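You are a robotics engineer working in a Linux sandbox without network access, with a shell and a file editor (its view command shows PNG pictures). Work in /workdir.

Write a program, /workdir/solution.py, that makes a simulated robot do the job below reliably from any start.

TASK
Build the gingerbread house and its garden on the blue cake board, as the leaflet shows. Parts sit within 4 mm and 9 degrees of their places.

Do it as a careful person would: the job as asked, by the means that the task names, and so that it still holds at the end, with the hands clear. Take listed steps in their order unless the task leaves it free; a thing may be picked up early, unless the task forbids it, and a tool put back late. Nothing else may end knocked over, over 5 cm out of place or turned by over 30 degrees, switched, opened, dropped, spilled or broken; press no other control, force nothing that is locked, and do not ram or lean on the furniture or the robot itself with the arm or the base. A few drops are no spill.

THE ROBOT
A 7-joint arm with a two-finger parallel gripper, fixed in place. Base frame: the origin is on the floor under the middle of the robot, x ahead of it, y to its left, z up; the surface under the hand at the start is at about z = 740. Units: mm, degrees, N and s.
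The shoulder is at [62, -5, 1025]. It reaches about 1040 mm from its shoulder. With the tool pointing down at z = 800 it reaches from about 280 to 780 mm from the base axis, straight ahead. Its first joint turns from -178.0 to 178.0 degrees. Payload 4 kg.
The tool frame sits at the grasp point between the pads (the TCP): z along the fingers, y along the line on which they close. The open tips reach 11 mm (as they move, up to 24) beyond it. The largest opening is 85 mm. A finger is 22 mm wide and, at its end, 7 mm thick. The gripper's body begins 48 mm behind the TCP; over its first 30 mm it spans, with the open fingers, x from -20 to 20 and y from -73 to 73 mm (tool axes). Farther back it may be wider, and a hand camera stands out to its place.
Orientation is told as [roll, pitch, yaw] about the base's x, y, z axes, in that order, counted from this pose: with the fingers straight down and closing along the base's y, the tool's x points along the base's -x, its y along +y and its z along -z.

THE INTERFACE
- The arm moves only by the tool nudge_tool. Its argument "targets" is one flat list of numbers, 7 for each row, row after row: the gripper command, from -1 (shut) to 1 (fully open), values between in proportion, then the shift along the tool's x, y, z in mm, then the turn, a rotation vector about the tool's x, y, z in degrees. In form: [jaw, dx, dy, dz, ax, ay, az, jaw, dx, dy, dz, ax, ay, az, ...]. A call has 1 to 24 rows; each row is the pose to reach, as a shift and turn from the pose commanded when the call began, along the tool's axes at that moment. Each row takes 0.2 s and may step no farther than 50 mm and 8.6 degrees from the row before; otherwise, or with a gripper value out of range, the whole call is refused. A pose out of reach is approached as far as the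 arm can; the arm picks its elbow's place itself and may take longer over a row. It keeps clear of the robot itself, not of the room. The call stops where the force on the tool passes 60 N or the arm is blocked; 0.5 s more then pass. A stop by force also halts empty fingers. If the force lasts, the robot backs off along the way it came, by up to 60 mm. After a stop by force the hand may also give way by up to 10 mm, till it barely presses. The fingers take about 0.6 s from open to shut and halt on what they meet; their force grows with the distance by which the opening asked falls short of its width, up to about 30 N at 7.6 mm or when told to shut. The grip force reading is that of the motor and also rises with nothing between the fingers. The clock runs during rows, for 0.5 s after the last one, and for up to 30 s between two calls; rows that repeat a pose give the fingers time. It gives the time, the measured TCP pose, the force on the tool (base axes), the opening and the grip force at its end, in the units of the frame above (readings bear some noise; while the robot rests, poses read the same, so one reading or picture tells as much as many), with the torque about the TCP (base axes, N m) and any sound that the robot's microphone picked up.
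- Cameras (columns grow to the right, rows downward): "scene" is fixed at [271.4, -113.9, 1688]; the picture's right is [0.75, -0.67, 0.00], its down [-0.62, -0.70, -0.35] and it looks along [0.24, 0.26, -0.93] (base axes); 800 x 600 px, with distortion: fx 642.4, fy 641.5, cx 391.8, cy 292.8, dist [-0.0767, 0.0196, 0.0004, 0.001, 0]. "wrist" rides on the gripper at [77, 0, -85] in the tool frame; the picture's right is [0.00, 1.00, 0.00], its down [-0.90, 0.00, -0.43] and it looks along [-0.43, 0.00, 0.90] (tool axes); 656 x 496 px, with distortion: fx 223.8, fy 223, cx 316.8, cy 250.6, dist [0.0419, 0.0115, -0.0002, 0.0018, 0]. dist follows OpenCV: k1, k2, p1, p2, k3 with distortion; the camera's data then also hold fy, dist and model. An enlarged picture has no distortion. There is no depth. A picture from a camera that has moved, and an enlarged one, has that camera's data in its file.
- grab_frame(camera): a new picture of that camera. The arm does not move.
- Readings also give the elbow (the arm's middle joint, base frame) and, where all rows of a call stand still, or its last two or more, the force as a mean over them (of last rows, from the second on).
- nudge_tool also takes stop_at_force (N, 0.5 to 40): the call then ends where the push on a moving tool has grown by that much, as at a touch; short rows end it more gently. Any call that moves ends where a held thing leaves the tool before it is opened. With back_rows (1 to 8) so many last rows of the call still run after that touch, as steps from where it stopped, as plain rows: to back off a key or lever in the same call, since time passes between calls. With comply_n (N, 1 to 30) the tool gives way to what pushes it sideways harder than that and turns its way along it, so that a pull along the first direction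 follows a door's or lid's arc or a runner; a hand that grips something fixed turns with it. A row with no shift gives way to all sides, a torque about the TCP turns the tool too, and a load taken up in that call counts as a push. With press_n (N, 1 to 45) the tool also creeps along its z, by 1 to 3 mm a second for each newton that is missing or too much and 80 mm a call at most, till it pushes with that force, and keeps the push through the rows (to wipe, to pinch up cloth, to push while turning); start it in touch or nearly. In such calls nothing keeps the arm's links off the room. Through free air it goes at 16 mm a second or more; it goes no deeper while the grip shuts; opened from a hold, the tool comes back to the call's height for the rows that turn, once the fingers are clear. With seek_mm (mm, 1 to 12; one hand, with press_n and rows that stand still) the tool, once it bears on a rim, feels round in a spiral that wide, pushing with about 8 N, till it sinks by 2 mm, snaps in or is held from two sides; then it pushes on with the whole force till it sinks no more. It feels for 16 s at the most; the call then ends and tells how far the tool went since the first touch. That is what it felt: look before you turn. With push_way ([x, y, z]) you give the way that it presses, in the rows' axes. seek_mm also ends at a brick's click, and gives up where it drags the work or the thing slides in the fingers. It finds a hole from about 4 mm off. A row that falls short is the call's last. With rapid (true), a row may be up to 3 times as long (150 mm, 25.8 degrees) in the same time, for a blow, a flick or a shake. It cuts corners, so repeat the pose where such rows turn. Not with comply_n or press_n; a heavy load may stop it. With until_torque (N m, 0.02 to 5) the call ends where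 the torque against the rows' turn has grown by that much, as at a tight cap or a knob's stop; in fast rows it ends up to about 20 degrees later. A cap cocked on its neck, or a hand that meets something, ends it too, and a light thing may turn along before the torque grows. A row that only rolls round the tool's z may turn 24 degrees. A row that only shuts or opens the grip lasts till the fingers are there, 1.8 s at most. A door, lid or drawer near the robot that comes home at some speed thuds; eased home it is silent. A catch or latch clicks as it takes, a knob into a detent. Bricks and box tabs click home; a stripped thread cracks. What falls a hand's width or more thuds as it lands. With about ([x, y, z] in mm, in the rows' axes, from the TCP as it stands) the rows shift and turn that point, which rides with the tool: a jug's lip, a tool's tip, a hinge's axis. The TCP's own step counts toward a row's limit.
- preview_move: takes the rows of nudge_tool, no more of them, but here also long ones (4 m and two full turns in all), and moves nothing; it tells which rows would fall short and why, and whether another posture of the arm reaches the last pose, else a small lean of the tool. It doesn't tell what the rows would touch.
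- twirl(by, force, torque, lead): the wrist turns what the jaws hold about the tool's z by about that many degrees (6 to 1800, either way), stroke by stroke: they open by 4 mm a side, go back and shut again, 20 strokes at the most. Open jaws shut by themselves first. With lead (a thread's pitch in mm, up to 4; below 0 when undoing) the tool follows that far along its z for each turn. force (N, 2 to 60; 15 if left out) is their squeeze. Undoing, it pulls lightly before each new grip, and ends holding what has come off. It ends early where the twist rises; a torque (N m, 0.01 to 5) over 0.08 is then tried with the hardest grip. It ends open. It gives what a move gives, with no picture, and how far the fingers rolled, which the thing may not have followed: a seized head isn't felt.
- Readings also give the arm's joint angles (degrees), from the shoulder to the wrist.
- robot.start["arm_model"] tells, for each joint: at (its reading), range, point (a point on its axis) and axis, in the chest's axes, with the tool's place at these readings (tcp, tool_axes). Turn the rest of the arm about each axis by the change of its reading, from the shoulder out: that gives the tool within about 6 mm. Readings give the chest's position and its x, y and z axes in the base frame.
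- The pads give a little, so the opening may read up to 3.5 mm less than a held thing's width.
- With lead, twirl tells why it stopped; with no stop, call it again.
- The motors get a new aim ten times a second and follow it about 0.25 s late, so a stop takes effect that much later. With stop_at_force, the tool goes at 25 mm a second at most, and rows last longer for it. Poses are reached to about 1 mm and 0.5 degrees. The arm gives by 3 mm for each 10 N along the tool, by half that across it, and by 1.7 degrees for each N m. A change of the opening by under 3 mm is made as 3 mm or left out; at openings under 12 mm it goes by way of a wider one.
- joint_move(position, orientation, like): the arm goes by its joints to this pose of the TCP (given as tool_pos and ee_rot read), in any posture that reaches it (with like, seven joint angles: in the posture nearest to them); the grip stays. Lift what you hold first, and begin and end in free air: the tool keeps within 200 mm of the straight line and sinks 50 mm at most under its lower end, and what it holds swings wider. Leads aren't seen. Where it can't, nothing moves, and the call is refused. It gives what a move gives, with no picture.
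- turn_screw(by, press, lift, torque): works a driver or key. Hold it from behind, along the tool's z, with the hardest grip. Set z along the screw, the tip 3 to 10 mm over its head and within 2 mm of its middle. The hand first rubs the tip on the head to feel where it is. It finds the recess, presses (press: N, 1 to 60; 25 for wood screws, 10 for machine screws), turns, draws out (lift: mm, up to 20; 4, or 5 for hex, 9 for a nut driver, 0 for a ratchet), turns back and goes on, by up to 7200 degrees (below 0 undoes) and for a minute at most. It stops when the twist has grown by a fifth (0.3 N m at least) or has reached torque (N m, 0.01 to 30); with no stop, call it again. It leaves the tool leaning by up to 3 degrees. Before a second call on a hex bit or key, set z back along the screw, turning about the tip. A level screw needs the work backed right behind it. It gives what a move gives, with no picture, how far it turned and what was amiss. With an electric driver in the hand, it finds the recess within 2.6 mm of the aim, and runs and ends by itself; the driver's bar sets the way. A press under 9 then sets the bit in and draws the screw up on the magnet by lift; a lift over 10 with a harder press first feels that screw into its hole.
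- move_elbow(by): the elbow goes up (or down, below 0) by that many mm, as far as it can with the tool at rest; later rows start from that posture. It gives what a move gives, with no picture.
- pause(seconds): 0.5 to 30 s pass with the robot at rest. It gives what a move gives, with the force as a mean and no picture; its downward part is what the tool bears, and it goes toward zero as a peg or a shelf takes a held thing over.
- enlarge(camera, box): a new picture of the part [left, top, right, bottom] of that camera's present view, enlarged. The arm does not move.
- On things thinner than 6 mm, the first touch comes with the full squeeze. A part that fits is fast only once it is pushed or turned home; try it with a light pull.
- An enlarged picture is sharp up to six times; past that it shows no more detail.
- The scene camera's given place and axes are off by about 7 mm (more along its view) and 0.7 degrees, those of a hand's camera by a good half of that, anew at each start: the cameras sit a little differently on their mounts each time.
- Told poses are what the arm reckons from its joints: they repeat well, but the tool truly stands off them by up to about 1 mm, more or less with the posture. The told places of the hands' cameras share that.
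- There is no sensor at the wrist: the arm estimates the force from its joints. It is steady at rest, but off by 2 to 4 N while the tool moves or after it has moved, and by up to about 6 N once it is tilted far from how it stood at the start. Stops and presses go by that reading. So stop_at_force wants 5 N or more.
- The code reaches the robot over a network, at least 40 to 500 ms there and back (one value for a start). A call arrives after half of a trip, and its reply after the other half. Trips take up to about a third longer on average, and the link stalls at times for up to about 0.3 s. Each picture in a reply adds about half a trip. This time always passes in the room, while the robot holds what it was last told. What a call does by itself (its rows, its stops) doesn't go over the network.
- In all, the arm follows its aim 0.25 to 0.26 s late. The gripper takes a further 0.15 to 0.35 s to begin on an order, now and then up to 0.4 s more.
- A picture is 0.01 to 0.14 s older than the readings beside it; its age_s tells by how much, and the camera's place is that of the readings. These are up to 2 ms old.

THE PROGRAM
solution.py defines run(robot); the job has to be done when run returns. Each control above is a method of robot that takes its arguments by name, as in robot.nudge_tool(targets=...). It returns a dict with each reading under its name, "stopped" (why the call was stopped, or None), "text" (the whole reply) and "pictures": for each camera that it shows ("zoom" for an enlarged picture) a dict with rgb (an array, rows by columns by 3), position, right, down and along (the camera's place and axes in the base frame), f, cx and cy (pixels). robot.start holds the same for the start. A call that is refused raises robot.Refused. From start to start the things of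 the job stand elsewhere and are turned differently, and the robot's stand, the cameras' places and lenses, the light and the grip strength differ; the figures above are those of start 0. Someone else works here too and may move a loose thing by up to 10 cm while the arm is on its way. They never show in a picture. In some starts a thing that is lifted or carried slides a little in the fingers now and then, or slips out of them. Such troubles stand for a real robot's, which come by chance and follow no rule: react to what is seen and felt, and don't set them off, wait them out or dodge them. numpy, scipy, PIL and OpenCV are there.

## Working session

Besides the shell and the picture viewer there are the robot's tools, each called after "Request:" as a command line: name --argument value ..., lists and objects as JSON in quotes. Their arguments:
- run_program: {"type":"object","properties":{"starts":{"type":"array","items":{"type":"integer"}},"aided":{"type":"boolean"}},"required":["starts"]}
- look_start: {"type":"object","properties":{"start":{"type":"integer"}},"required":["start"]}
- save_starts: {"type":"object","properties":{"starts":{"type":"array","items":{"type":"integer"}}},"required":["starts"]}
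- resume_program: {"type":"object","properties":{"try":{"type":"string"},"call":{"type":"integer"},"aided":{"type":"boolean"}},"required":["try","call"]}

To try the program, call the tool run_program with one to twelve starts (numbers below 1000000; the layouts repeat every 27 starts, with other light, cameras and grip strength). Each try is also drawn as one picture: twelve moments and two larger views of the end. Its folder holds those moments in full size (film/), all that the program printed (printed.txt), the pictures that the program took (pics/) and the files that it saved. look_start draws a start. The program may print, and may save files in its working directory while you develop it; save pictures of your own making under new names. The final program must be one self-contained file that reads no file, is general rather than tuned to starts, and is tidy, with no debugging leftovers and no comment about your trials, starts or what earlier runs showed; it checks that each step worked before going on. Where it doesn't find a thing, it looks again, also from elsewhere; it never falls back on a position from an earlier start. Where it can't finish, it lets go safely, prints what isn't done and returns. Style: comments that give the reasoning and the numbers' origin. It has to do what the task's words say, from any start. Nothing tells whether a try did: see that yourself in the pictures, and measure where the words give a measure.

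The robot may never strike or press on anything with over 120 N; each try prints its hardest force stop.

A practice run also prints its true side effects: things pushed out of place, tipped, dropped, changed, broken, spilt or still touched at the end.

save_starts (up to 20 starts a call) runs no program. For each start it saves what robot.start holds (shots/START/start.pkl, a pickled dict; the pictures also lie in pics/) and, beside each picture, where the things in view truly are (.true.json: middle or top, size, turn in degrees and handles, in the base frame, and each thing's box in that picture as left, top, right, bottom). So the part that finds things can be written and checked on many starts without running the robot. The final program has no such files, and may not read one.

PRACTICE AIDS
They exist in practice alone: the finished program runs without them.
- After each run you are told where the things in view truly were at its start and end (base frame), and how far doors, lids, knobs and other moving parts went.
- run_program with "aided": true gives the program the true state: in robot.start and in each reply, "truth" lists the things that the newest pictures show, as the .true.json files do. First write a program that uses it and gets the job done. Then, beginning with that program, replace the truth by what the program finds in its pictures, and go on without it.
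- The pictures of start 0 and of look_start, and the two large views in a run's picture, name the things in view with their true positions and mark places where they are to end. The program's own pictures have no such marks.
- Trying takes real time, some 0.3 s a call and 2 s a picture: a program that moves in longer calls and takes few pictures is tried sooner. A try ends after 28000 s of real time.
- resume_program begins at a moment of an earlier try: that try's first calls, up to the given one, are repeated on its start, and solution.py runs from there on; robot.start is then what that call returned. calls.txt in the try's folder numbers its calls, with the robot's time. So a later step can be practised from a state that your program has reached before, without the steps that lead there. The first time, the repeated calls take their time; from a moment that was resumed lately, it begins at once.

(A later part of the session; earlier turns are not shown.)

```bash
cd /workdir; ls; ls runs | tail -8; wc -l src/*.py; cat runs/097_start2020/log.txt | head -150
```

```text
__pycache__
bak
build.py
data
dev
dump.py
holds
mosaic.py
pics
replay.py
runs
shots
solution.py
src
start0
092_start2020
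093_start2018
094_start2018
095_start2018
096_start2018
097_start2014
097_start2019
097_start2020
   328 src/a_geom.py
   147 src/b_models.py
   406 src/c_vision.py
   208 src/d_arm.py
   270 src/e_parts.py
   221 src/f_bench.py
   465 src/g_finder.py
   192 src/h_planner.py
   263 src/i_builder.py
   159 src/z_dev.py
  2659 total
[0/0]    arm [290.5, 353.1, 1017.2] [0.0, 0.0, -0.1] o85.2 g0.1 F[0.0, 0.0, 0.0] q[54, 17, -3, 91, 1, 71, 122]   None
[2/1]    arm [290.4, 353.2, 1017.2] [0.0, 0.0, -0.1] o85.2 g0.0 F[0.0, 0.0, 0.0] q[54, 17, -3, 91, 1, 71, 122]   [ 0.1  0.1  0.  -0.   0.  -0. ]
[4/1]    arm [290.2, 352.9, 1100.4] [0.1, 0.0, -0.1] o85.2 g0.1 F[0.1, -2.4, -1.8] q[54, 15, -4, 79, 1, 86, 122]   [ 0.2 -0.3 -0.4 -0.1  0.   0. ]
[9/1]    arm [299.5, 249.7, 1100.0] [-0.1, 20.2, -140.1] o85.2 g0.1 F[-0.6, 0.8, -4.2] q[52, -10, 3, 109, 4, 61, -11]   [-0.06 -0.24 -0.02  0.14  0.2  -0.11]
[12/1]    arm [370.7, 119.0, 1100.1] [-0.2, 19.9, -162.4] o85.2 g0.1 F[-2.7, -0.9, -2.6] q[40, -12, 14, 110, 6, 62, -10]   [-0.59 -0.09 -0.32  0.14 -0.1   0.17]
[15/1]    arm [389.3, -28.8, 1099.5] [-0.2, 20.0, 175.7] o85.2 g0.1 F[-1.0, 1.0, -1.7] q[31, -15, 27, 111, 10, 62, -11]   [0.17 0.1  0.59 0.17 0.   0.08]
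[15/2] slab q0.99/0.98 s0.92 n739 at [528.2 172.  754. ] ypr [ 5.1 -0.  -0. ]
[15/4] board q0.88/0.81 s0.67 n5656 at [528.2 171.4 754.1] ypr [5.1 0.  0. ] [ 1.14 -2.58 -3.53 -0.03 -0.4  -0.1 ]
[15/6] slotted holder q0.81/0.60 s0.60 n1846 at [504.5 400.5 750. ] ypr [0.5 0.  0. ]
[15/8] flat holder q0.74/0.61 s0.50 n2183 at [507.5 -57.7 750. ] ypr [-2.6  0.   0. ]
[25/8]    arm [497.4, 70.5, 863.9] [0.0, 0.0, 179.8] o85.2 g0.1 F[-0.6, -3.5, -1.8] q[23, 31, 20, 103, -14, 48, 4]   [ 0.37 -0.11 -0.18  0.   -0.    0.2 ]
[31/8]    arm [429.5, 150.1, 864.7] [0.1, 0.0, -100.0] o85.2 g0.1 F[0.9, 0.0, 0.1] q[21, 26, -1, 111, 1, 43, 57]   [-0.18 -0.1   0.1  -0.1  -0.    0.  ]
[35/9]    arm [618.8, 228.0, 846.9] [-0.2, 20.1, -20.0] o85.2 g0.0 F[-1.0, -1.8, -1.4] q[10, 67, -25, 37, 9, 94, 136]   [ 0.91 -0.01  0.41  0.2   0.1  -0.  ]
[40/9]    arm [519.1, 201.1, 856.0] [-5.8, -6.6, -142.1] o85.2 g0.1 F[-1.1, -1.5, -1.4] q[25, 42, 6, 82, -9, 65, 22]   [ 0.08 -0.55 -0.18  0.04  0.02 -0.24]
[45/9]    arm [430.5, 176.0, 863.5] [0.1, -0.1, 99.9] o85.2 g0.1 F[1.1, -0.7, -0.5] q[54, 31, 40, 110, -27, 49, -79]   [ 0.14 -0.14  0.22 -0.1  -0.1   0.1 ]
[47/9]    arm [430.5, 176.0, 863.5] [0.1, -0.1, 99.9] o85.2 g0.1 F[1.4, 0.0, -0.8] q[36, 27, 15, 109, -10, 45, -96]   [ 0.12 -0.11  0.18 -0.09 -0.09  0.09]
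[47/9] calibrated q0.93/0.83 s0.91 n1506 at [528.8 168.2 754. ] ypr [ 4.9 -0.   0. ] [-0.42  1.09  0.89  0.1   0.34  0.3 ]
[47/9] calibrated q0.93/0.83 s0.91 n1503 at [528.8 168.2 754. ] ypr [ 4.9 -0.   0. ] [-0.01  0.02 -0.    0.    0.    0.01]
[47/11] calibrated q0.86/0.80 s0.64 n12554 at [528.8 168.3 754. ] ypr [ 4.9 -0.  -0. ] [ 0.19  0.5   0.08  0.09 -0.02 -0.07]
[47/12] calibrated q0.86/0.80 s0.64 n12540 at [528.8 168.3 754. ] ypr [ 4.9 -0.  -0. ] [ 0.  0.  0.  0.  0. -0.]
[54/13]    arm [370.8, 424.2, 917.4] [0.1, 0.1, 120.2] o85.2 g0.1 F[0.6, -2.5, -1.0] q[59, 36, 9, 81, -6, 64, -109]   [-0.17  0.24  0.32 -0.1   0.1  -0.2 ]
[58/13]    arm [605.5, 442.7, 937.1] [0.0, -20.1, 99.9] o85.2 g0.0 F[-0.9, -1.2, -2.3] q[33, 55, 6, 42, -25, 77, -105]   [ 0.07  0.25 -0.12  0.03 -0.1   0.09]
[58/17] slotted holder q0.77/0.67 s0.56 n3590 at [505.7 397.3 750.3] ypr [ 0.4 -0.  -0. ]
[66/18]    arm [598.1, 45.7, 918.0] [0.1, 0.1, 99.8] o85.2 g0.1 F[-1.6, -1.2, -1.8] q[14, 38, 15, 78, -10, 66, -77]   [ 0.5  -0.16 -0.51 -0.1   0.1   0.2 ]
[70/18]    arm [417.9, 13.6, 906.3] [-0.2, 0.0, 60.1] o85.2 g0.1 F[-0.1, 0.5, -2.4] q[24, 18, 27, 116, -11, 49, -110]   [-0.03  0.2  -0.23  0.2  -0.   -0.1 ]
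[70/23] flat holder q0.75/0.69 s0.54 n4354 at [507.5 -60.7 750.4] ypr [-2.7  0.   0. ]
[70/23] confirm window gable q0.96/0.94 s0.79 n384 at [596.  397.9 750.1] ypr [90.3  0.1 -0.2]
[70/24] confirm door gable q0.83/0.77 s0.70 n355 at [641.  398.8 750.1] ypr [90.4 -0.1 -0.1]
[70/24] confirm left side piece q0.94/0.80 s0.72 n315 at [370.3 396.3 750.2] ypr [90.4 -0.1  0.2]
[70/25] confirm right side piece q0.94/0.87 s0.68 n397 at [415.9 396.5 750.2] ypr [90.5  0.  -0.2]
[70/25] confirm left roof q0.88/0.80 s0.64 n1240 at [472.5 -59.1 750.2] ypr [-2.7 -0.1  0.1]
[70/26] confirm right roof q0.92/0.82 s0.69 n1207 at [564.6 -63.5 750.3] ypr [-2.8  0.2  0.1]
[70/26] confirm chimney q0.88/0.72 s0.74 n472 at [642.2 -67.1 750. ] ypr [87.2  0.   0. ]
[70/27] confirm forked tree half q0.91/0.81 s0.71 n435 at [505.6 397.4 750.1] ypr [90.4  0.  -0.1]
[70/27] confirm pointed tree half q0.91/0.79 s0.70 n435 at [550.8 397.6 750. ] ypr [90.   0.  -0.1]
[70/27] confirm red lollipop q0.96/0.91 s0.65 n220 at [ 638.7 -115.5  806.9] ypr [-2.8 -1.1  1.9]
[70/27] confirm yellow lollipop q0.11/0.05 s0.03 n311 at [645.9 -18.9 807. ] ypr [-2.7  0.8 -1.3]
[70/28] confirm figure q0.86/0.76 s0.54 n351 at [460.8 396.9 749.6] ypr [90.3 -0.  -0.1]
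[70/28] confirm left fence q0.98/0.90 s0.79 n266 at [367.2 -53.9 750.3] ypr [87.2  0.   0.6]
[70/28] confirm right fence q0.97/0.93 s0.71 n274 at [409.6 -56.  750.3] ypr [87.3  0.  -0. ]
[70/31]   candidate q0.87/0.82 s0.53 n745 at [614.1  46.7 750.3] ypr [ 79.5  49.7 169.9] 1.18
[70/31]   candidate q0.68/0.55 s0.33 n708 at [613.9  46.4 750.6] ypr [ 84.2  56.7 174.8] 1.63
[70/31]   candidate q0.11/0.03 s0.04 n739 at [557.  113.3 812. ] ypr [ 5.  -1.1 -2.8] -1.20
[70/31] search yellow lollipop q0.87/0.82 s0.53 n745 at [614.1  46.7 750.3] ypr [ 79.5  49.7 169.9] true-est [ 0.3 -0.3  0. ] tilt 129/130 yaw 6.0/79
[70/32] plan red lollipop 0.00 board w 22 tilts 2.18 0.01
[88/32]    arm [637.5, -117.7, 867.8] [-2.2, 0.7, 162.1] o33.2 g0.0 F[-0.9, -0.5, -1.5] q[-14, 46, -2, 70, -1, 63, -5]   [ 0.2   0.2  -0.14  0.1   0.11  0.15]
[88/32] confirm red lollipop q0.93/0.89 s0.60 n81 at [ 638.  -115.6  807. ] ypr [-2.7 -0.7  3. ]
[88/32] take true-est [0.6 0.4 0.4] tilt 3/3 yaw -93.0/-3
[92/32]    arm [637.2, -116.7, 822.3] [-3.1, 0.0, 162.1] o33.2 g0.0 F[-0.1, -2.2, -1.4] q[-14, 50, -3, 72, -1, 58, -4]   [-0.49  0.47  0.48 -0.    0.08  0.18]
[93/32]    arm [637.3, -116.7, 822.5] [-3.1, 0.0, 162.1] o22.3 g4.5 F[-0.1, -2.2, -1.3] q[-14, 50, -3, 72, -1, 58, -4]   [-0.3   0.34  0.19 -0.    0.07  0.16]
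[93/32] pinch 22 2.00 22.30 4.50
[97/32]    arm [507.9, 109.1, 892.7] [0.0, -0.1, -160.3] o22.3 g4.5 F[0.9, -1.2, -1.5] q[6, 31, -12, 96, 7, 54, 0]   [-0.71 -0.06 -0.15  0.01 -0.18  0.06]
[97/32] hold q0.99/0.97 s0.71 n100 [-0.4   0.46 -0.75  0.16  1.11 -0.02] true-est [0.5 0.3 0.1] tilt 2/1 yaw -55.0/35
[97/33] stick [-0.4 -1.6  0. ] 6.88 0.28
[100/33]    arm [510.5, 108.5, 860.1] [0.0, -1.6, -160.4] o22.3 g4.6 F[-0.8, -1.0, -0.9] q[6, 34, -11, 97, 8, 51, -1]   [-0.21  0.62 -0.02  0.05 -0.04  0.16]
[100/33] hold q0.99/0.96 s0.75 n99 [-0.33  0.64 -0.87  0.42  1.11 -0.23] true-est [-0.   0.3 -0.6] tilt 0/1 yaw -55.0/35
[100/33] board q0.80/0.52 s0.56 n594 at [528.7 168.3 753.9] ypr [ 4.9 -0.  -0. ]
[102/33]    arm [510.8, 109.5, 846.8] [0.0, -1.6, -160.4] o22.3 g4.2 F[-0.1, -1.3, -1.2] q[7, 36, -11, 97, 8, 49, -1]   [ 0.48 -0.21  0.21  0.04 -0.03  0.16]
[102/33] hold q0.97/0.94 s0.68 n97 [-0.33  0.61 -0.86  0.42  1.13 -0.22] true-est [-0.1  0.4 -0.2] tilt 0/1 yaw -55.0/35
[102/34] board q0.80/0.55 s0.55 n567 at [528.5 168.3 753.8] ypr [ 4.9 -0.   0. ]
[102/34] off by 0.72 0.14
[105/34]    arm [510.0, 108.8, 846.1] [0.0, -1.6, -160.4] o22.3 g4.4 F[0.1, -1.5, -1.4] q[6, 36, -11, 98, 8, 49, -1]   [-0.3   0.34 -0.07  0.04 -0.03  0.13]
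[105/34] TESTMISS red lollipop [4.34 2.49 0.  ]
[106/34]    arm [514.4, 111.5, 846.0] [0.0, -1.6, -160.4] o22.3 g4.2 F[-1.9, -1.6, -1.5] q[7, 36, -11, 97, 8, 50, -1]   [-0.16  0.16  0.03  0.04 -0.03  0.13]
[108/34]    arm [515.2, 112.2, 835.4] [0.0, -1.4, -160.4] o22.0 g4.0 F[-0.7, -2.2, 2.8] q[7, 37, -10, 97, 9, 48, -2]   [ 0.74 -0.23 -3.    0.04  0.17  0.13]
[108/34] hold q0.87/0.79 s0.51 n89 [-2.48  0.59 -1.59  0.05  7.38 -0.07] true-est [0.3 0.6 4.8] tilt 1/6 yaw -55.0/35
[108/34] SETBACK red lollipop it has missed its socket
[110/34]    arm [515.0, 112.2, 835.0] [0.0, -1.4, -160.4] o22.0 g4.0 F[-0.7, -2.2, 2.6] q[7, 37, -10, 97, 9, 48, -2]   [ 0.42 -0.25 -0.32  0.03  0.16  0.12]
[114/34]    arm [388.7, -29.9, 1097.6] [0.1, 19.8, 175.8] o22.0 g4.0 F[-1.9, -0.2, -1.8] q[-7, -12, -1, 110, -1, 61, 2]   [-0.96  0.45  2.2  -0.06 -0.2  -0.12]
[116/34]    arm [371.4, 118.3, 1099.6] [-0.1, 20.1, -162.4] o22.0 g3.9 F[-0.9, -4.3, -4.2] q[4, -12, -14, 110, -3, 62, 1]   [-0.34  0.    0.3   0.08  0.1   0.06]
[119/34]    arm [299.6, 249.2, 1099.4] [0.0, 19.9, -140.3] o22.0 g3.7 F[-1.0, -1.5, -1.7] q[14, -10, -27, 108, -4, 61, -1]   [-0.49 -0.58  0.46  0.01 -0.1  -0.03]
[119/35] board q0.90/0.83 s0.69 n5645 at [528.9 168.7 754.2] ypr [ 4.9  0.  -0. ]
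[119/36] slotted holder q0.82/0.63 s0.61 n1843 at [505.8 397.9 750.2] ypr [ 0.3 -0.   0. ]
[119/36] flat holder q0.85/0.67 s0.59 n1786 at [507.5 -60.3 750. ] ypr [-2.7  0.   0. ]
[119/36] confirm window gable q0.98/0.95 s0.81 n209 at [596.5 398.6 750.1] ypr [90.3  0.  -0.4]
[119/36] confirm door gable q0.85/0.49 s0.73 n235 at [641.5 399.3 750. ] ypr [90.2 -0.1 -0.2]
[119/36] confirm left side piece q0.95/0.90 s0.75 n169 at [370.4 397.  750.1] ypr [90.4 -0.1  0.2]
[119/37] confirm right side piece q0.97/0.90 s0.68 n203 at [416.2 397.5 750.1] ypr [90.6 -0.  -0.5]
[119/37] confirm left roof q0.82/0.68 s0.53 n644 at [472.4 -58.5 750.4] ypr [-2.6 -0.2  0.6]
[119/37] confirm right roof q0.89/0.65 s0.61 n547 at [564.5 -62.8 750.3] ypr [-2.7  0.2  0.4]
[119/37] confirm chimney q0.92/0.79 s0.77 n250 at [642.2 -66.6 750. ] ypr [87.1  0.   0.1]
[119/38] confirm forked tree half q0.87/0.51 s0.63 n187 at [505.6 397.9 750.1] ypr [90.3  0.  -0.2]
[119/38] confirm pointed tree half q0.91/0.57 s0.66 n203 at [550.9 398.1 750. ] ypr [89.5 -0.1 -0.3]
[119/38] confirm yellow lollipop q0.83/0.35 s0.49 n246 at [615.   47.7 749.4] ypr [ -87.3  -49.2 -179.1]
[119/38] confirm figure q0.75/0.47 s0.45 n177 at [460.7 397.5 749.5] ypr [90.  -0.  -0.1]
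[119/38] confirm left fence q0.99/0.86 s0.74 n95 at [367.6 -53.4 750.2] ypr [87.2  0.   0.7]
[119/38] confirm right fence q0.99/0.98 s0.70 n152 at [409.9 -55.8 750.3] ypr [87.5  0.  -0.6]
[119/38] plan red lollipop 0.00 board w 22 tilts 3.10 0.00
[127/39]    arm [513.0, 115.8, 890.0] [0.2, -7.4, -160.2] o22.0 g3.9 F[0.0, -1.9, -2.1] q[8, 36, -12, 87, 8, 65, -2]   [-0.28 -0.65  0.81 -0.14 -0.02  0.07]
[127/39] hold q0.98/0.85 s0.68 n89 [-3.07  0.58 -1.73  0.01  0.97 -0.01] true-est [ 3.1 -0.6  4.5] tilt 6/6 yaw -56.0/35
[127/39] stick [0.  0.4 0. ] 6.69 0.27
[130/39]    arm [512.7, 110.7, 858.4] [0.0, -1.2, -160.2] o22.0 g4.2 F[-0.5, -3.1, -0.4] q[6, 35, -12, 97, 9, 51, -2]   [-0.17 -0.22  0.6  -0.07 -0.01 -0.03]
[130/39] hold q0.97/0.87 s0.70 n88 [-3.35  0.6  -1.79  0.04  1.25 -0.18] true-est [ 3.1 -0.7  5.2] tilt 0/0 yaw -55.0/35
[130/39] board q0.81/0.54 s0.55 n564 at [528.7 168.2 753.8] ypr [ 4.9 -0.  -0. ]
[132/40]    arm [512.5, 110.2, 845.8] [0.0, -1.2, -160.2] o22.0 g3.9 F[-0.6, -0.9, 1.3] q[6, 36, -12, 98, 9, 49, -2]   [-0.17 -0.23  0.2  -0.07 -0.01 -0.05]
[132/40] hold q0.96/0.69 s0.64 n86 [-3.33  0.59 -1.82  0.08  1.35 -0.16] true-est [ 3.6 -0.3  5.1] tilt 0/0 yaw -56.0/35
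[132/40] board q0.79/0.49 s0.55 n538 at [528.6 168.3 753.8] ypr [ 4.9 -0.   0. ]
[132/40] off by 0.26 0.09
[135/40]    arm [512.7, 110.2, 844.7] [0.0, -1.2, -160.2] o22.0 g3.7 F[-0.4, -0.8, 1.6] q[6, 36, -12, 98, 9, 49, -2]   [ 0.07 -0.06  0.3  -0.07 -0.01 -0.05]
[135/40] TESTMISS red lollipop [-3.31  3.75  0.  ]
[136/40]    arm [509.2, 113.6, 844.5] [0.0, -1.2, -160.2] o22.0 g3.8 F[0.1, -0.2, 0.9] q[7, 36, -12, 98, 9, 48, -2]   [-0.22  0.2   0.5  -0.07 -0.01 -0.05]
[138/40]    arm [509.6, 114.0, 833.8] [0.1, -1.0, -160.2] o22.0 g4.1 F[-0.2, -1.3, 4.8] q[7, 37, -11, 99, 9, 46, -3]   [ 0.23 -0.05 -2.41 -0.17  0.19 -0.05]
[138/40] hold q0.97/0.93 s0.64 n82 [-3.79  0.6  -1.78 -0.33  5.17 -0.18] true-est [ 2.3 -0.6  5.8] tilt 0/4 yaw -56.0/35
[138/40] SETBACK red lollipop it has missed its socket
[140/40]    arm [509.6, 113.9, 833.6] [0.1, -1.0, -160.2] o22.0 g3.0 F[-0.3, -1.4, 4.6] q[7, 37, -11, 99, 9, 46, -3]   [ 0.16  0.06 -0.52 -0.16  0.17 -0.05]
[143/41]    arm [388.5, -29.7, 1098.4] [0.1, 19.9, 175.8] o22.0 g3.7 F[-0.5, -3.1, -0.9] q[-8, -12, -1, 110, -1, 62, 2]   [-0.89  0.22  1.38 -0.05 -0.1  -0.13]
[146/41]    arm [371.4, 118.0, 1099.4] [0.0, 19.8, -162.3] o22.0 g3.6 F[-0.9, -1.4, -4.0] q[3, -11, -14, 110, -3, 62, 1]   [-0.49  0.23  0.46  0.01 -0.2  -0.04]
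[149/41]    arm [300.2, 248.4, 1098.9] [-0.1, 19.8, -140.3] o22.0 g4.3 F[-1.5, -1.0, -3.5] q[13, -10, -28, 108, -5, 62, 0]   [-0.71  0.37  0.91  0.11 -0.2  -0.04]
[149/42] board q0.90/0.83 s0.69 n5634 at [529.1 168.7 754.3] ypr [ 4.9  0.  -0. ]
[149/42] slotted holder q0.80/0.57 s0.60 n1850 at [506.1 397.9 750. ] ypr [ 0.3 -0.   0. ]
[149/42] flat holder q0.87/0.70 s0.60 n1784 at [507.6 -60.3 750.1] ypr [-2.8  0.   0. ]
[149/43] confirm window gable q0.98/0.95 s0.81 n210 at [596.8 398.7 750. ] ypr [90.3 -0.  -0.4]
[149/43] confirm door gable q0.85/0.48 s0.74 n235 at [641.7 399.3 750. ] ypr [90.3 -0.2 -0.2]
[149/43] confirm left side piece q0.95/0.91 s0.75 n169 at [370.7 397.  750.1] ypr [90.4 -0.1  0.1]
[149/43] confirm right side piece q0.94/0.79 s0.66 n203 at [416.4 397.5 750. ] ypr [90.4 -0.  -0.5]
[149/43] confirm left roof q0.84/0.70 s0.53 n642 at [472.6 -58.5 750.6] ypr [-2.6 -0.2  0.8]
[149/44] confirm right roof q0.90/0.68 s0.62 n544 at [564.7 -62.8 750.3] ypr [-2.6  0.1  0.5]
[149/44] confirm chimney q0.93/0.79 s0.77 n250 at [642.4 -66.7 750. ] ypr [87.1  0.1  0.3]
[149/44] confirm forked tree half q0.87/0.52 s0.63 n188 at [505.8 397.9 750.1] ypr [90.3 -0.  -0.2]
[149/44] confirm pointed tree half q0.89/0.48 s0.66 n204 at [551.2 398.1 750. ] ypr [89.4 -0.1 -0.4]
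[149/44] confirm yellow lollipop q0.85/0.39 s0.51 n243 at [615.2  48.  749.3] ypr [ -87.3  -48.7 -179. ]
[149/44] confirm figure q0.77/0.53 s0.47 n178 at [461.1 397.4 749.5] ypr [89.7 -0.  -0.2]
[149/45] confirm left fence q0.98/0.83 s0.72 n95 at [367.6 -53.5 750.2] ypr [87.1  0.   0.8]
[149/45] confirm right fence q0.99/0.97 s0.65 n149 at [410.2 -55.7 750.2] ypr [87.3  0.  -0.6]
[149/45] plan red lollipop 0.00 board w 22 tilts 3.10 0.00
[157/45]    arm [512.8, 114.2, 889.5] [-0.5, -5.1, -160.2] o22.0 g4.1 F[-0.4, -0.3, -0.3] q[8, 34, -10, 90, 6, 61, 0]   [-0.1   0.26  1.13  0.18  0.07 -0.03]
[157/45] hold q1.00/0.94 s0.74 n88 [-4.03  0.56 -2.07 -0.35  1.84 -0.07] true-est [ 3.7 -0.8  5.6] tilt 4/3 yaw -56.0/35
[157/45] stick [-0.8 -0.8  0. ] 6.75 0.29
[160/45]    arm [513.9, 110.5, 858.6] [-0.8, -2.3, -160.2] o22.0 g3.8 F[1.8, -1.6, 0.3] q[7, 35, -10, 95, 6, 52, 1]   [-0.51  0.12 -0.02  0.17 -0.13 -0.02]
[160/45] hold q0.99/0.96 s0.73 n87 [-4.12  0.56 -2.11 -0.41  1.93 -0.15] true-est [ 3.4 -0.5  5.7] tilt 1/1 yaw -56.0/35
[160/46] board q0.81/0.53 s0.55 n582 at [528.6 168.3 753.8] ypr [ 4.9 -0.   0. ]
[162/46]    arm [514.0, 110.2, 845.3] [-0.8, -2.3, -160.2] o22.0 g3.9 F[1.3, -1.3, 0.9] q[7, 36, -10, 96, 7, 50, 1]   [ 0.11  0.17  0.26  0.17 -0.13 -0.03]
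[162/46] hold q0.99/0.91 s0.65 n87 [-4.1   0.6  -2.09 -0.3   2.03 -0.25] true-est [ 3.1 -0.4  5.9] tilt 1/1 yaw -56.0/35
[162/46] board q0.80/0.54 s0.56 n564 at [528.8 168.5 753.8] ypr [4.9 0.  0. ]
[162/46] off by 0.40 0.21
[165/46]    arm [514.2, 110.5, 844.4] [-0.8, -2.3, -160.2] o22.0 g3.4 F[1.0, -1.5, 0.8] q[7, 37, -10, 96, 7, 50, 1]   [ 0.17  0.09  0.16  0.17 -0.13 -0.02]
[167/46]    arm [514.9, 110.6, 833.1] [-0.8, -2.2, -160.2] o22.0 g2.9 F[-0.1, -1.1, 3.8] q[7, 38, -10, 97, 7, 49, 0]   [ 0.77  0.2  -2.17  0.17 -0.03 -0.02]
[167/47] hold q0.97/0.95 s0.62 n75 [-4.24  0.57 -2.01 -0.29  4.78 -0.17] true-est [ 2.7 -0.7  6.4] tilt 2/3 yaw -56.0/35
[169/47]    arm [514.4, 111.1, 825.1] [-0.8, -2.1, -160.2] o22.0 g3.6 F[-0.6, -1.3, 3.3] q[7, 38, -9, 97, 7, 47, 0]   [ 0.54 -0.42 -0.25  0.17  0.07 -0.02]
[169/47] seated 1.00 0.18
[170/47]    arm [514.1, 110.7, 823.2] [-0.8, -2.2, -160.2] o33.2 g0.1 F[0.0, -1.9, 0.2] q[7, 39, -9, 97, 7, 47, 0]   [ 0.09 -0.04  1.71  0.15 -0.04 -0.02]
[172/47]    arm [515.2, 110.6, 868.8] [-0.8, -2.1, -160.2] o33.2 g0.1 F[-0.7, -1.9, -4.2] q[7, 34, -10, 94, 6, 54, 1]   [-0.65 -0.08  0.11  0.14  0.06 -0.02]
[172/47] MOVED red lollipop [461.0, 120.0, 766.0] 114.00 93 pic 31
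[176/47]    arm [436.3, 70.5, 877.8] [0.0, -20.1, 160.1] o33.2 g0.1 F[0.1, 0.5, -1.0] q[1, 35, -4, 96, -6, 68, -22]   [ 0.13  0.04  0.72 -0.03 -0.1  -0.09]
[176/47] board q0.79/0.60 s0.55 n661 at [528.9 168.4 753.8] ypr [ 5. -0.  0.]
[176/48] board q0.59/0.25 s0.32 n219 at [528.7 168.1 754. ] ypr [ 5. -0.  0.]
[176/48] study red lollipop q0.22/0.14 s0.11 n143 at [516.1 104.2 811.1] ypr [35.   0.   3.5] true-est [-36.1  41.7 -24.3] tilt 93/3 yaw 114.0/35
[176/49]   candidate q0.00/0.00 s0.00 n0 at [411.9 104.8 733. ] ypr [102.7  38.1 175.2] -14.47
[176/49]   candidate q0.00/0.00 s0.00 n0 at [410.9 104.7 731.5] ypr [ 124.6   35.2 -178.4] -16.05
[176/49]   candidate q0.00/0.00 s0.00 n0 at [421.7 107.3 744.1] ypr [ 129.7   33.5 -179.7] -6.23
```

```bash
cd /workdir; cat src/i_builder.py
```

```text
from h_planner import *  # DEV

# ------------------------------------------------------------------ building

TOUCH = 8.0        # N; the force reading itself wanders by up to 4 N while the arm moves
HOLDING = 0.45     # N; empty fingers read 0.3 N at most, and a gentle grip may relax to under 1 N
TRIES = 16         # moves, setbacks and recoveries allowed for one part


class Builder:
    def __init__(self, robot):
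        self.arm = Arm(robot)
        self.bench = Bench(self.arm)
        self.finder, self.planner = Finder(self.bench), Planner(self.bench)
        self.jolts = 0            # how often the held part may have been shifted in the fingers
        self.doubts = collections.Counter()
        self.checked = False      # nothing has been touched since the last look at everything

    def take(self, part, grip):
        """Check on a part from just before it, and pick it up."""
        arm, bench = self.arm, self.bench
        arm.asked = grip.wide
        bench.travel(part.T @ grip.T @ STANDOFF)
        view = bench.look(bounds(part.solid, part.T, 15))
        seen = self.finder.confirm(part, view)
        log("take", true_off(part, part.T))  # DEV
        show("take " + part.name, [view], [(part.solid, part.T)])  # DEV
        if not seen:
            part.base = None
            raise Setback("it isn't where it was")
        tool = part.T @ grip.T
        bench.grip, part.base = grip, None
        self.jolts, self.checked = 0, False
        arm.follow([tool @ STANDOFF @ pose(15 * Z), tool], 10, stop_at_force=TOUCH)
        if not arm.pinch(grip.width, grip.contact):
            raise Setback("the fingers didn't close on it")
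        bench.held, bench.trued = part, False
        bench.gripped = bench.in_hand = inv(arm.T) @ part.T

    def target(self, part, move):
        """Where the part is to go. If it has to fit other parts, it follows them as they stand, 55 mm up."""
        place = move.place
        if move.base is self.bench.board and part.guides:
            offsets = [apply(inv(move.base.T) @ g.T, 55 * Z) - apply(g.goal, 55 * Z) for g in part.guides]
            place = shifted(place, np.mean(offsets, 0).clip(-2.5, 2.5) * part.follows)
        return move.base.T @ place

    def aim(self, part, move, height):
        """The tool's pose that has the held part so high over its place."""
        return shifted(self.target(part, move), height * Z) @ inv(self.bench.in_hand)

    def sight(self, part, move):
        """Measure the held part and its place in one picture, so that the camera's errors cancel."""
        bench, finder = self.bench, self.finder
        place = move.base.T @ move.place
        view = bench.look(np.r_[bounds(part.solid, place, 25), bounds(part.solid, self.arm.T @ bench.in_hand)])
        seen = finder.check_hold(view)
        if self.arm.squeeze < HOLDING:
            raise Setback("it has slipped out of the fingers")
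        # A part that can't be made out is taken anew, unless that has been tried before.
        if not seen and move.base is bench.board and self.doubts[part] < 2:
            show("put " + part.name, [view], [], bench)  # DEV
            self.doubts[part] += 1
            self.jolts += 1
            raise Setback("it doesn't sit in the fingers as it did")
        if move.base is bench.board:
            if not finder.check_board(view, place):
                raise Setback("the board isn't where it was")
            for guide in part.guides:
                finder.confirm(guide, view, (0.7, 0.25, 0.2, 0.25, 0.2, 0.25), 0.8)
        show("put " + part.name, [view], [(BOARD, bench.board.T)] + [(p.solid, p.T) for p in part.guides], bench)  # DEV

    def probe(self, part, move):
        """Put a lollipop's stick 8 mm into its socket, and see that it has gone in. One that
        stands on the rim pushes the head up through the fingers with too little force to be felt."""
        arm, bench = self.arm, self.bench
        if not bench.trued:
            raise Setback("it has shifted in the fingers")
        arm.follow([self.aim(part, move, SOCKET_TOP - 8)], 6, stop_at_force=TOUCH)
        self.check_push()
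        if not bench.trued:
            self.jolts += 1
            raise Setback("it has missed its socket")

    def look_at_load(self):
        bench = self.bench
        return bench.look(bounds(bench.held.solid, self.arm.T @ bench.in_hand, 15))

    def check_push(self):
        view = self.look_at_load()
        self.finder.check_hold(view, pushed=True)
        show("push", [view], [], self.bench)  # DEV

    def put(self, part, move):
        """Bring the held part down on its place, looking on the way, and see how it stands there."""
        arm, bench = self.arm, self.bench
        high, low = part.kind.stages
        planting = move.base is bench.board and part.kind.round
        if planting:
            bench.travel(bench.backdrop(self.aim(part, move, high)))
            self.finder.true_stick(self.look_at_load())
        bench.travel(self.aim(part, move, high))
        self.sight(part, move)
        heights = [high - 2, low]
        for _ in range(3):
            arm.follow([self.aim(part, move, h) for h in heights], 10, stop_at_force=TOUCH)
            self.sight(part, move)
            distance, turn = apart(arm.T @ bench.in_hand, shifted(self.target(part, move), low * Z))
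            log("off by", distance, turn)  # DEV
            if distance < 2 and turn < 2:
                break
            heights = [low]
        path = [self.aim(part, move, low - 1)]
        if planting:
            arm.follow(path, 6, stop_at_force=TOUCH)
            self.probe(part, move)
            path = []
        elif move.base is bench.board:
            path += list(self.planner.entry(part, self.target(part, move)))
        try:
            arm.follow([*path, self.aim(part, move, 0.3)], 6, stop_at_force=TOUCH)
        except Setback:
            # A touch this near to the seat is only the part arriving there.
            if apart(arm.T, self.aim(part, move, 0))[0] > 3:
                raise
        part.T = arm.T @ bench.in_hand
        log("seated", *part.kind.error(part.T, move.base.T @ move.place))  # DEV
        self.let_go()
        self.finder.study(part, [bench.look(bounds(part.solid, part.T, 25))])
        log("left", *part.kind.error(part.T, move.base.T @ move.place), true_err(part, bench))  # DEV

    def let_go(self):
        arm, bench = self.arm, self.bench
        arm.jaw(bench.grip.wide)
        bench.held = bench.grip = None
        arm.follow([arm.aim @ STANDOFF], 15)

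    def recover(self):
        """After a setback: get the hand clear, and see how things stand."""
        arm, bench = self.arm, self.bench
        if bench.held:
            # The arm stops where a part falls out. If it hasn't, the part was never lifted.
            last = arm.T @ bench.in_hand if arm.stopped else bench.held.T
            if arm.stopped:
                self.jolts += 1
                self.check_push()
            arm.send([arm.aim])
            if arm.squeeze < HOLDING:
                bench.held.last, bench.held.T = last, None
                self.let_go()
        elif bench.grip:
            self.let_go()
        self.finder.take_stock()
        self.checked = not bench.held

    def locate(self, part):
        if part.T is None:
            self.finder.seek(part)
        if part.base is not part.holder:
            self.finder.study(part)

    def carry(self, part, move):
        if not move:
            raise Setback(f"no grip can move the {part.name}")
        # A grip that has been tried is a little less welcome the next time.
        self.planner.failures[part, move.grip] += 1
        if not self.bench.held:
            self.take(part, move.grip)
        self.put(part, move)

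    def advance(self, part):
        """Make the next move with a part that isn't known to be in its place."""
        bench, planner = self.bench, self.planner
        if not bench.held:
            self.locate(part)
        blocker = planner.blocker(part)
        if bench.held:
            # After a jolt it is best put down, to be measured well and taken anew. If its grip doesn't
            # allow that, it is aimed again as it is held; the pads are long enough for two slides of 8 mm.
            onward = part is self.undone()[0] and not blocker and self.jolts <= 2 and planner.plan(part)
            self.carry(part, not self.jolts and onward or planner.aside(part) or onward or planner.anyhow(part))
        elif not bench.in_place(part):
            move = None if blocker else planner.plan(part)
            other = blocker or planner.hindrance(part, move.cost)
            if other is None:
                # Where no whole way is in sight, any move may open one.
                self.carry(part, move or planner.aside(part))
            else:
                self.locate(other)
                if not bench.in_place(other):
                    self.carry(other, planner.aside(other))
        if bench.in_place(part):
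            part.base = bench.board

    def undone(self):
        bench = self.bench
        return [p for p in bench.parts if p.base is not bench.board or not bench.in_place(p)]

    def survey(self):
        for attempt in range(3):
            try:
                return self.finder.survey()
            except TROUBLE as trouble:
                log("SETBACK survey", trouble)  # DEV
                if attempt == 2:
                    raise
                print(f"looking again: {trouble}")

    def build(self):
        """Work through the leaflet's steps, always on the first part that isn't in its place.
        The job is done when a last look from above, with the hand clear, finds none."""
        if STATE: self.survey = lambda: resume_state(self)  # DEV
        self.survey()
        if MODE == "drop": drop_test(self)  # DEV
        if MODE == "flip": flip_test(self)  # DEV
        if MODE == "fault": fault_test(self)  # DEV
        if MODE in ("survey", "lolli"): return {"survey": survey_only, "lolli": lolli_test}[MODE](self)  # DEV
        tries, shaken = collections.Counter(), False
        while self.undone() or not self.checked:
            part = self.bench.held or next(iter(self.undone()), None)
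            tries[part] += 1
            if tries[part] > TRIES:
                raise Setback("too many setbacks")
            try:
                if shaken or part is None:
                    self.recover()
                    shaken = False
                else:
                    self.advance(part)
            except TROUBLE as trouble:
                print(f"{part.name if part else 'last look'}: {trouble}")
                log("SETBACK", part and part.name, trouble)  # DEV
                shaken = True

    def give_up(self):
        """Put down what is in the hand, if need be just as it is held, and move the hand up."""
        arm, bench, planner = self.arm, self.bench, self.planner
        if bench.held:
            with contextlib.suppress(*TROUBLE):
                self.carry(bench.held, planner.aside(bench.held) or planner.anyhow(bench.held))
        with contextlib.suppress(*TROUBLE):
            if bench.held:
                # The hand may be beyond the table's edge, so it first goes over the flat holder.
                points = apply(arm.T, bench.moving_points())
                down = shifted(arm.T, bench.flat.T[:3, 3] - points[points[:, 2].argmin()])
                bench.travel(shifted(down, 70 * Z))
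                with contextlib.suppress(Setback):
                    arm.follow([down], 6, stop_at_force=TOUCH)
            if bench.grip:
                self.let_go()
            arm.follow([arm.chain.drawn_in(shifted(arm.aim, 80 * Z))])


def run(robot):
    robot = Tape(robot) if type(robot).__name__ not in ("Replay", "Fake") else robot  # DEV
    builder = Builder(robot)
    _state["builder"], _state["bench"] = builder, builder.bench  # DEV
    try:
        builder.build()
        print("All parts are in their places.")
    except TROUBLE as trouble:
        builder.give_up()
        print(f"Stopped: {trouble}. Not in place: {', '.join(p.name for p in builder.undone())}.")
```

```bash
cd /workdir; sed -n 150,400p runs/097_start2020/log.txt | grep -v "   arm " | grep -v " confirm " | cut -c1-190 | head -150; cat runs/097_start2020/printed.txt
```

```text
[176/49]   candidate q0.00/0.00 s0.00 n0 at [421.7 107.3 744.1] ypr [ 129.7   33.5 -179.7] -6.23
[176/49]   candidate q1.00/1.00 s0.46 n14 at [425.2 107.3 749.2] ypr [-36.4  87.  117.5] -6.23
[176/49]   candidate q0.10/0.00 s0.04 n142 at [510.7 106.8 810.1] ypr [5.2 5.6 6.2] -2.12
[189/50] board q0.84/0.78 s0.49 n106 at [528.6 168.4 754. ] ypr [5. 0. 0.]
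[189/50] board q0.75/0.44 s0.39 n155 at [528.4 168.1 754. ] ypr [ 5.  0. -0.]
[189/51] study red lollipop q0.08/0.07 s0.02 n338 at [510.8 109.9 811.6] ypr [35.   1.1  1.7] true-est [-34.1  35.5 -23.9] tilt 93/2 yaw 114.0/35
[189/53]   candidate q0.00/0.00 s0.00 n0 at [411.9 104.8 733. ] ypr [102.7  38.1 175.2] -14.47
[189/53]   candidate q0.00/0.00 s0.00 n0 at [410.9 104.7 731.5] ypr [ 124.6   35.2 -178.4] -16.05
[189/53]   candidate q0.00/0.00 s0.00 n0 at [421.7 107.3 744.1] ypr [ 129.7   33.5 -179.7] -6.23
[189/53]   candidate q1.00/1.00 s0.46 n14 at [425.2 107.3 749.2] ypr [-36.4  87.  117.5] -6.23
[189/53]   candidate q0.08/0.05 s0.02 n327 at [510.  109.1 811.4] ypr [5.  1.3 1.7] -1.20
[189/53] SETBACK red lollipop it isn't where it was
[205/54] board q0.89/0.81 s0.68 n5649 at [528.9 168.7 754.2] ypr [ 4.9 -0.  -0. ]
[205/54] slotted holder q0.80/0.60 s0.60 n1839 at [505.8 397.9 749.9] ypr [0.3 0.  0. ]
[205/54] flat holder q0.87/0.72 s0.61 n1821 at [507.2 -60.2 750. ] ypr [-2.8 -0.  -0. ]
[205/58]   candidate q0.98/0.96 s0.76 n349 at [440.  110.5 765.7] ypr [  77.9   84.9 -126.6] 1.40
[205/58]   candidate q0.76/0.68 s0.52 n346 at [439.9 110.6 766.1] ypr [  33.    70.3 -179.1] 1.40
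[205/58]   candidate q0.14/0.00 s0.05 n216 at [510.4 111.  810.9] ypr [ 4.9  1.1 -1.1] -0.40
[205/58] search red lollipop q0.98/0.96 s0.76 n349 at [440.  110.5 765.7] ypr [  77.9   84.9 -126.6] true-est [0.9 0.1 0.4] tilt 93/93 yaw 114.0/78
[217/59] study red lollipop q0.97/0.92 s0.69 n221 at [439.9 109.7 765.1] ypr [-155.8  -87.4 -179.8] true-est [-0.2  0.7 -0. ] tilt 93/93 yaw 114.0/-156
[217/71] plan red lollipop 21.98 flat holder w 4 tilts 30.10 9.08
[235/73] take true-est [-0.2  0.1 -0.6] tilt 0/0 yaw -3.0/-3
[240/73] pinch 17.70 0.45 17.70 1.80
[243/73] pinch 17.70 0.80 17.70 2.50
[245/73] hold q0.91/0.54 s0.53 n130 [-1.63  0.32 -0.08 -0.78  0.51  0.06] true-est [ 0.4  0.3 -0.3] tilt 0/1 yaw -3.0/-3
[248/73] hold q0.84/0.32 s0.51 n130 [-1.66  0.23 -0.03 -0.83  0.52  0.05] true-est [ 0.3  0.1 -0.2] tilt 1/0 yaw -3.0/-3
[248/73] off by 0.79 0.15
[251/73] seated 0.48 0.15
[254/73] MOVED gingerbread roof piece [463.0, -57.0, 762.0] -3.00 0 pic 43
[258/75] study left roof q0.94/0.83 s0.74 n392 at [463.3 -57.7 750.1] ypr [-3.  -0.2  0.1] true-est [-0.3  0.7 -0.8] tilt 0/0 yaw -3.0/-3
[258/75] left 1.14 0.29 TRUE [ -47.3 -271.6  -85.2] tilt 0
[266/76] study red lollipop q0.98/0.95 s0.69 n220 at [440.2 109.7 765.5] ypr [-155.6  -87.4 -180. ] true-est [-0.6  0.8  0.2] tilt 93/93 yaw 114.0/-156
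[266/92] plan red lollipop 21.58 flat holder w 4 tilts 33.20 2.92
[290/94] study left roof q0.96/0.92 s0.72 n422 at [463.8 -57.6 749.8] ypr [-3.   0.  -0.1] true-est [-0.8  0.5 -0.4] tilt 0/0 yaw -3.0/-3
[294/95] take true-est [-0.1  0.5 -0.2] tilt 0/0 yaw -3.0/-3
[299/95] pinch 17.70 0.45 18.00 1.40
[301/95] pinch 17.70 0.80 18.00 3.10
[304/95] hold q1.00/1.00 s0.72 n136 [-1.    0.2  -0.13 -0.45 -0.36 -0.1 ] true-est [ 0.2 -0.3  0.4] tilt 0/1 yaw -3.0/-3
[307/96] hold q0.99/0.95 s0.67 n126 [-0.99  0.19 -0.03 -0.46 -0.37 -0.13] true-est [ 0.2 -0.1  0.7] tilt 1/0 yaw -3.0/-3
[307/96] off by 0.27 0.23
[309/96] seated 0.30 0.23
[317/97] study left roof q0.97/0.95 s0.78 n423 at [463.3 -57.4 749.8] ypr [-2.9 -0.1 -0.1] true-est [-0.3  0.3 -0.4] tilt 0/0 yaw -3.0/-3
[317/97] left 1.27 0.20 TRUE [ -47.3 -271.6  -85.2] tilt 0
[324/98] study red lollipop q0.98/0.94 s0.67 n226 at [440.4 109.7 765.6] ypr [-155.5  -87.2 -180. ] true-est [-0.7  0.8  0.4] tilt 93/93 yaw 114.0/-155
[324/115] plan red lollipop 21.58 flat holder w 4 tilts 33.28 2.92
[348/117] study left roof q0.97/0.95 s0.71 n432 at [463.7 -57.5 750. ] ypr [-2.9  0.  -0.2] true-est [-0.7  0.4 -0.6] tilt 0/0 yaw -3.0/-3
[354/117] take true-est [-0.3  0.  -0.4] tilt 0/0 yaw -3.0/-3
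[358/117] pinch 17.70 0.45 17.70 0.70
[361/117] pinch 17.70 0.80 17.70 2.90
[364/118] hold q0.95/0.62 s0.74 n134 [-1.12  0.24 -0.18 -0.24  0.14  0.01] true-est [-0.1 -0.4 -0.2] tilt 0/0 yaw -3.0/-3
[366/118] hold q0.95/0.62 s0.71 n127 [-1.01  0.23 -0.18 -0.24  0.04 -0.02] true-est [0.1 0.2 0.7] tilt 0/0 yaw -3.0/-3
[366/118] off by 0.41 0.23
[369/118] seated 0.76 0.23
[377/119] study left roof q0.96/0.91 s0.76 n415 at [463.3 -57.3 749.5] ypr [-2.8 -0.  -0.2] true-est [-0.4  0.2 -0.2] tilt 0/0 yaw -3.0/-3
[377/119] left 1.41 0.17 TRUE [ -47.3 -271.6  -85.2] tilt 0
[383/120] study red lollipop q0.97/0.91 s0.70 n217 at [440.  109.8 765.6] ypr [-155.5  -87.5  180. ] true-est [-0.6  0.6  0.1] tilt 93/92 yaw 114.0/-156
[383/130] plan red lollipop 20.56 flat holder w 20.20 tilts 30.74 24.23
[400/132] study left roof q0.98/0.91 s0.73 n427 at [463.3 -57.5 749.8] ypr [-2.8 -0.1 -0.1] true-est [-0.3  0.5 -0.5] tilt 0/0 yaw -3.0/-3
[405/132] take true-est [-0.2  0.1 -0.5] tilt 0/0 yaw -3.0/-3
[409/132] pinch 17.70 0.45 17.70 1.10
[412/132] pinch 17.70 0.80 17.70 2.80
[414/132] hold q0.98/0.88 s0.67 n140 [-0.58  0.33  0.28 -0.58 -0.4  -0.  ] true-est [ 0.2 -0.2 -0.3] tilt 0/0 yaw -3.0/-3
[417/133] hold q0.95/0.83 s0.61 n156 [-0.6   0.34  0.24 -0.45 -0.07 -0.01] true-est [-0.4  0.1  0.5] tilt 0/0 yaw -3.0/-3
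[417/133] off by 0.38 0.36
[420/133] seated 0.62 0.22
[427/134] study left roof q0.96/0.94 s0.57 n394 at [463.1 -58.1 749.7] ypr [-2.5 -0.1 -0. ] true-est [-0.1  0.  -0.3] tilt 0/0 yaw -2.0/-2
[427/134] left 0.91 0.38 TRUE [ -47.4 -272.6  -85.2] tilt 0
[433/135] study red lollipop q0.97/0.91 s0.70 n220 at [439.9 109.8 765.3] ypr [-155.6  -87.4 -180. ] true-est [-0.3  0.6  0. ] tilt 93/93 yaw 114.0/-156
[433/147] plan red lollipop 21.60 flat holder w 4 tilts 33.19 2.92
[452/148] study left roof q0.97/0.90 s0.74 n421 at [463.2 -58.2 749.8] ypr [-2.5 -0.1 -0.1] true-est [-0.2  0.2 -0.4] tilt 0/0 yaw -2.0/-2
[460/149] take true-est [ 0.2  0.1 -0.3] tilt 0/0 yaw -2.0/-2
[465/149] pinch 17.70 0.45 18.00 1.10
[468/149] pinch 17.70 0.80 18.00 2.30
[471/149] hold q0.98/0.88 s0.73 n121 [-0.74  0.35 -0.16 -0.2  -0.49 -0.05] true-est [ 0.  -0.   0.9] tilt 0/1 yaw -3.0/-3
[473/149] hold q0.95/0.84 s0.67 n130 [-0.78  0.37 -0.14 -0.16 -0.21  0.02] true-est [0.3 0.8 0.7] tilt 0/0 yaw -3.0/-3
[473/150] off by 0.72 0.34
[476/150] seated 0.60 0.34
[484/151] study left roof q0.95/0.91 s0.81 n437 at [463.3 -57.5 749.5] ypr [-2.7  0.1  0.1] true-est [-0.3  0.5 -0.2] tilt 0/0 yaw -3.0/-3
[484/151] left 1.25 0.14 TRUE [ -47.3 -271.6  -85.2] tilt 0
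[491/152] study red lollipop q0.97/0.95 s0.71 n219 at [440.3 109.6 765.9] ypr [-155.5  -87.4  179.9] true-est [-0.9  0.9  0.3] tilt 93/93 yaw 114.0/-155
[491/162] plan red lollipop 20.54 flat holder w 20.20 tilts 30.70 24.23
[507/163] study left roof q0.97/0.94 s0.72 n422 at [463.6 -57.7 749.8] ypr [-2.7  0.  -0.1] true-est [-0.6  0.6 -0.5] tilt 0/0 yaw -3.0/-3
[513/164] take true-est [-0.3  0.2 -0.5] tilt 0/0 yaw -3.0/-3
[518/164] pinch 17.70 0.45 18.00 1.30
[521/164] pinch 17.70 0.80 18.00 2.40
[524/164] hold q0.99/0.94 s0.76 n135 [ 0.2   0.45  0.04 -0.41 -0.36  0.07] true-est [-0.6 -0.6 -0.4] tilt 0/0 yaw -3.0/-3
[526/164] hold q1.00/1.00 s0.76 n142 [ 0.14  0.44  0.09 -0.4  -0.16  0.06] true-est [ 0.3 -0.1 -0.3] tilt 0/0 yaw -3.0/-3
[526/165] off by 0.66 0.19
[529/165] seated 0.41 0.27
[537/166] study left roof q0.99/0.98 s0.67 n396 at [463.1 -58.1 749.9] ypr [-2.7 -0.4 -0.1] true-est [-0.1  0.1 -0.6] tilt 0/0 yaw -3.0/-3
[537/166] left 0.88 0.44 TRUE [ -47.4 -272.6  -85.2] tilt 0
[544/167] study red lollipop q0.97/0.91 s0.70 n221 at [439.9 109.7 765.4] ypr [-155.5  -87.4  180. ] true-est [-0.5  0.6 -0. ] tilt 93/93 yaw 114.0/-156
[544/180] plan red lollipop 21.59 flat holder w 4 tilts 33.20 2.92
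[564/182] study left roof q0.98/0.95 s0.75 n413 at [463.3 -58.2 749.7] ypr [-2.7 -0.1 -0.2] true-est [-0.2  0.1 -0.4] tilt 0/0 yaw -3.0/-3
[574/182] take true-est [-0.3  0.3 -0.3] tilt 0/0 yaw -3.0/-3
[578/182] pinch 17.70 0.45 18.00 1.20
[581/182] pinch 17.70 0.80 18.00 2.30
[594/182] hold q1.00/1.00 s0.72 n135 [-0.68  0.4   0.14 -0.3  -0.19  0.32] true-est [-0.2  0.   0.2] tilt 0/1 yaw 177.0/177
[596/183] hold q1.00/1.00 s0.75 n130 [-0.64  0.44  0.16 -0.31 -0.07  0.3 ] true-est [-0.  -0.1 -0.1] tilt 0/0 yaw 177.0/177
[596/183] off by 0.67 0.13
[599/183] seated 0.43 0.13
[608/184] study left roof q0.98/0.96 s0.67 n382 at [463.  -58.6 749.9] ypr [177.3   0.2   0.1] true-est [-0.  -0.6 -0.6] tilt 0/0 yaw 177.0/177
[608/184] left 0.95 0.22 TRUE [ -47.4 -272.6  -85.2] tilt 0
[614/185] study red lollipop q0.96/0.91 s0.69 n218 at [440.2 110.  766.1] ypr [-155.6  -87.2  180. ] true-est [-1.2  0.5  0.4] tilt 93/93 yaw 114.0/-156
[614/194] plan red lollipop 20.01 flat holder w 20.20 tilts 30.65 24.23
[630/196] study left roof q0.98/0.92 s0.74 n419 at [463.4 -58.8 749.6] ypr [177.3   0.    0.1] true-est [ 0.4 -0.7 -0.3] tilt 0/0 yaw 177.0/177
[634/197] take true-est [-0.1 -0.4 -0.2] tilt 0/0 yaw 177.0/177
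[639/197] pinch 17.70 0.45 18.00 0.90
red lollipop: it has missed its socket
red lollipop: it has missed its socket
red lollipop: it isn't where it was
Stopped: too many setbacks. Not in place: red lollipop, yellow lollipop.
```

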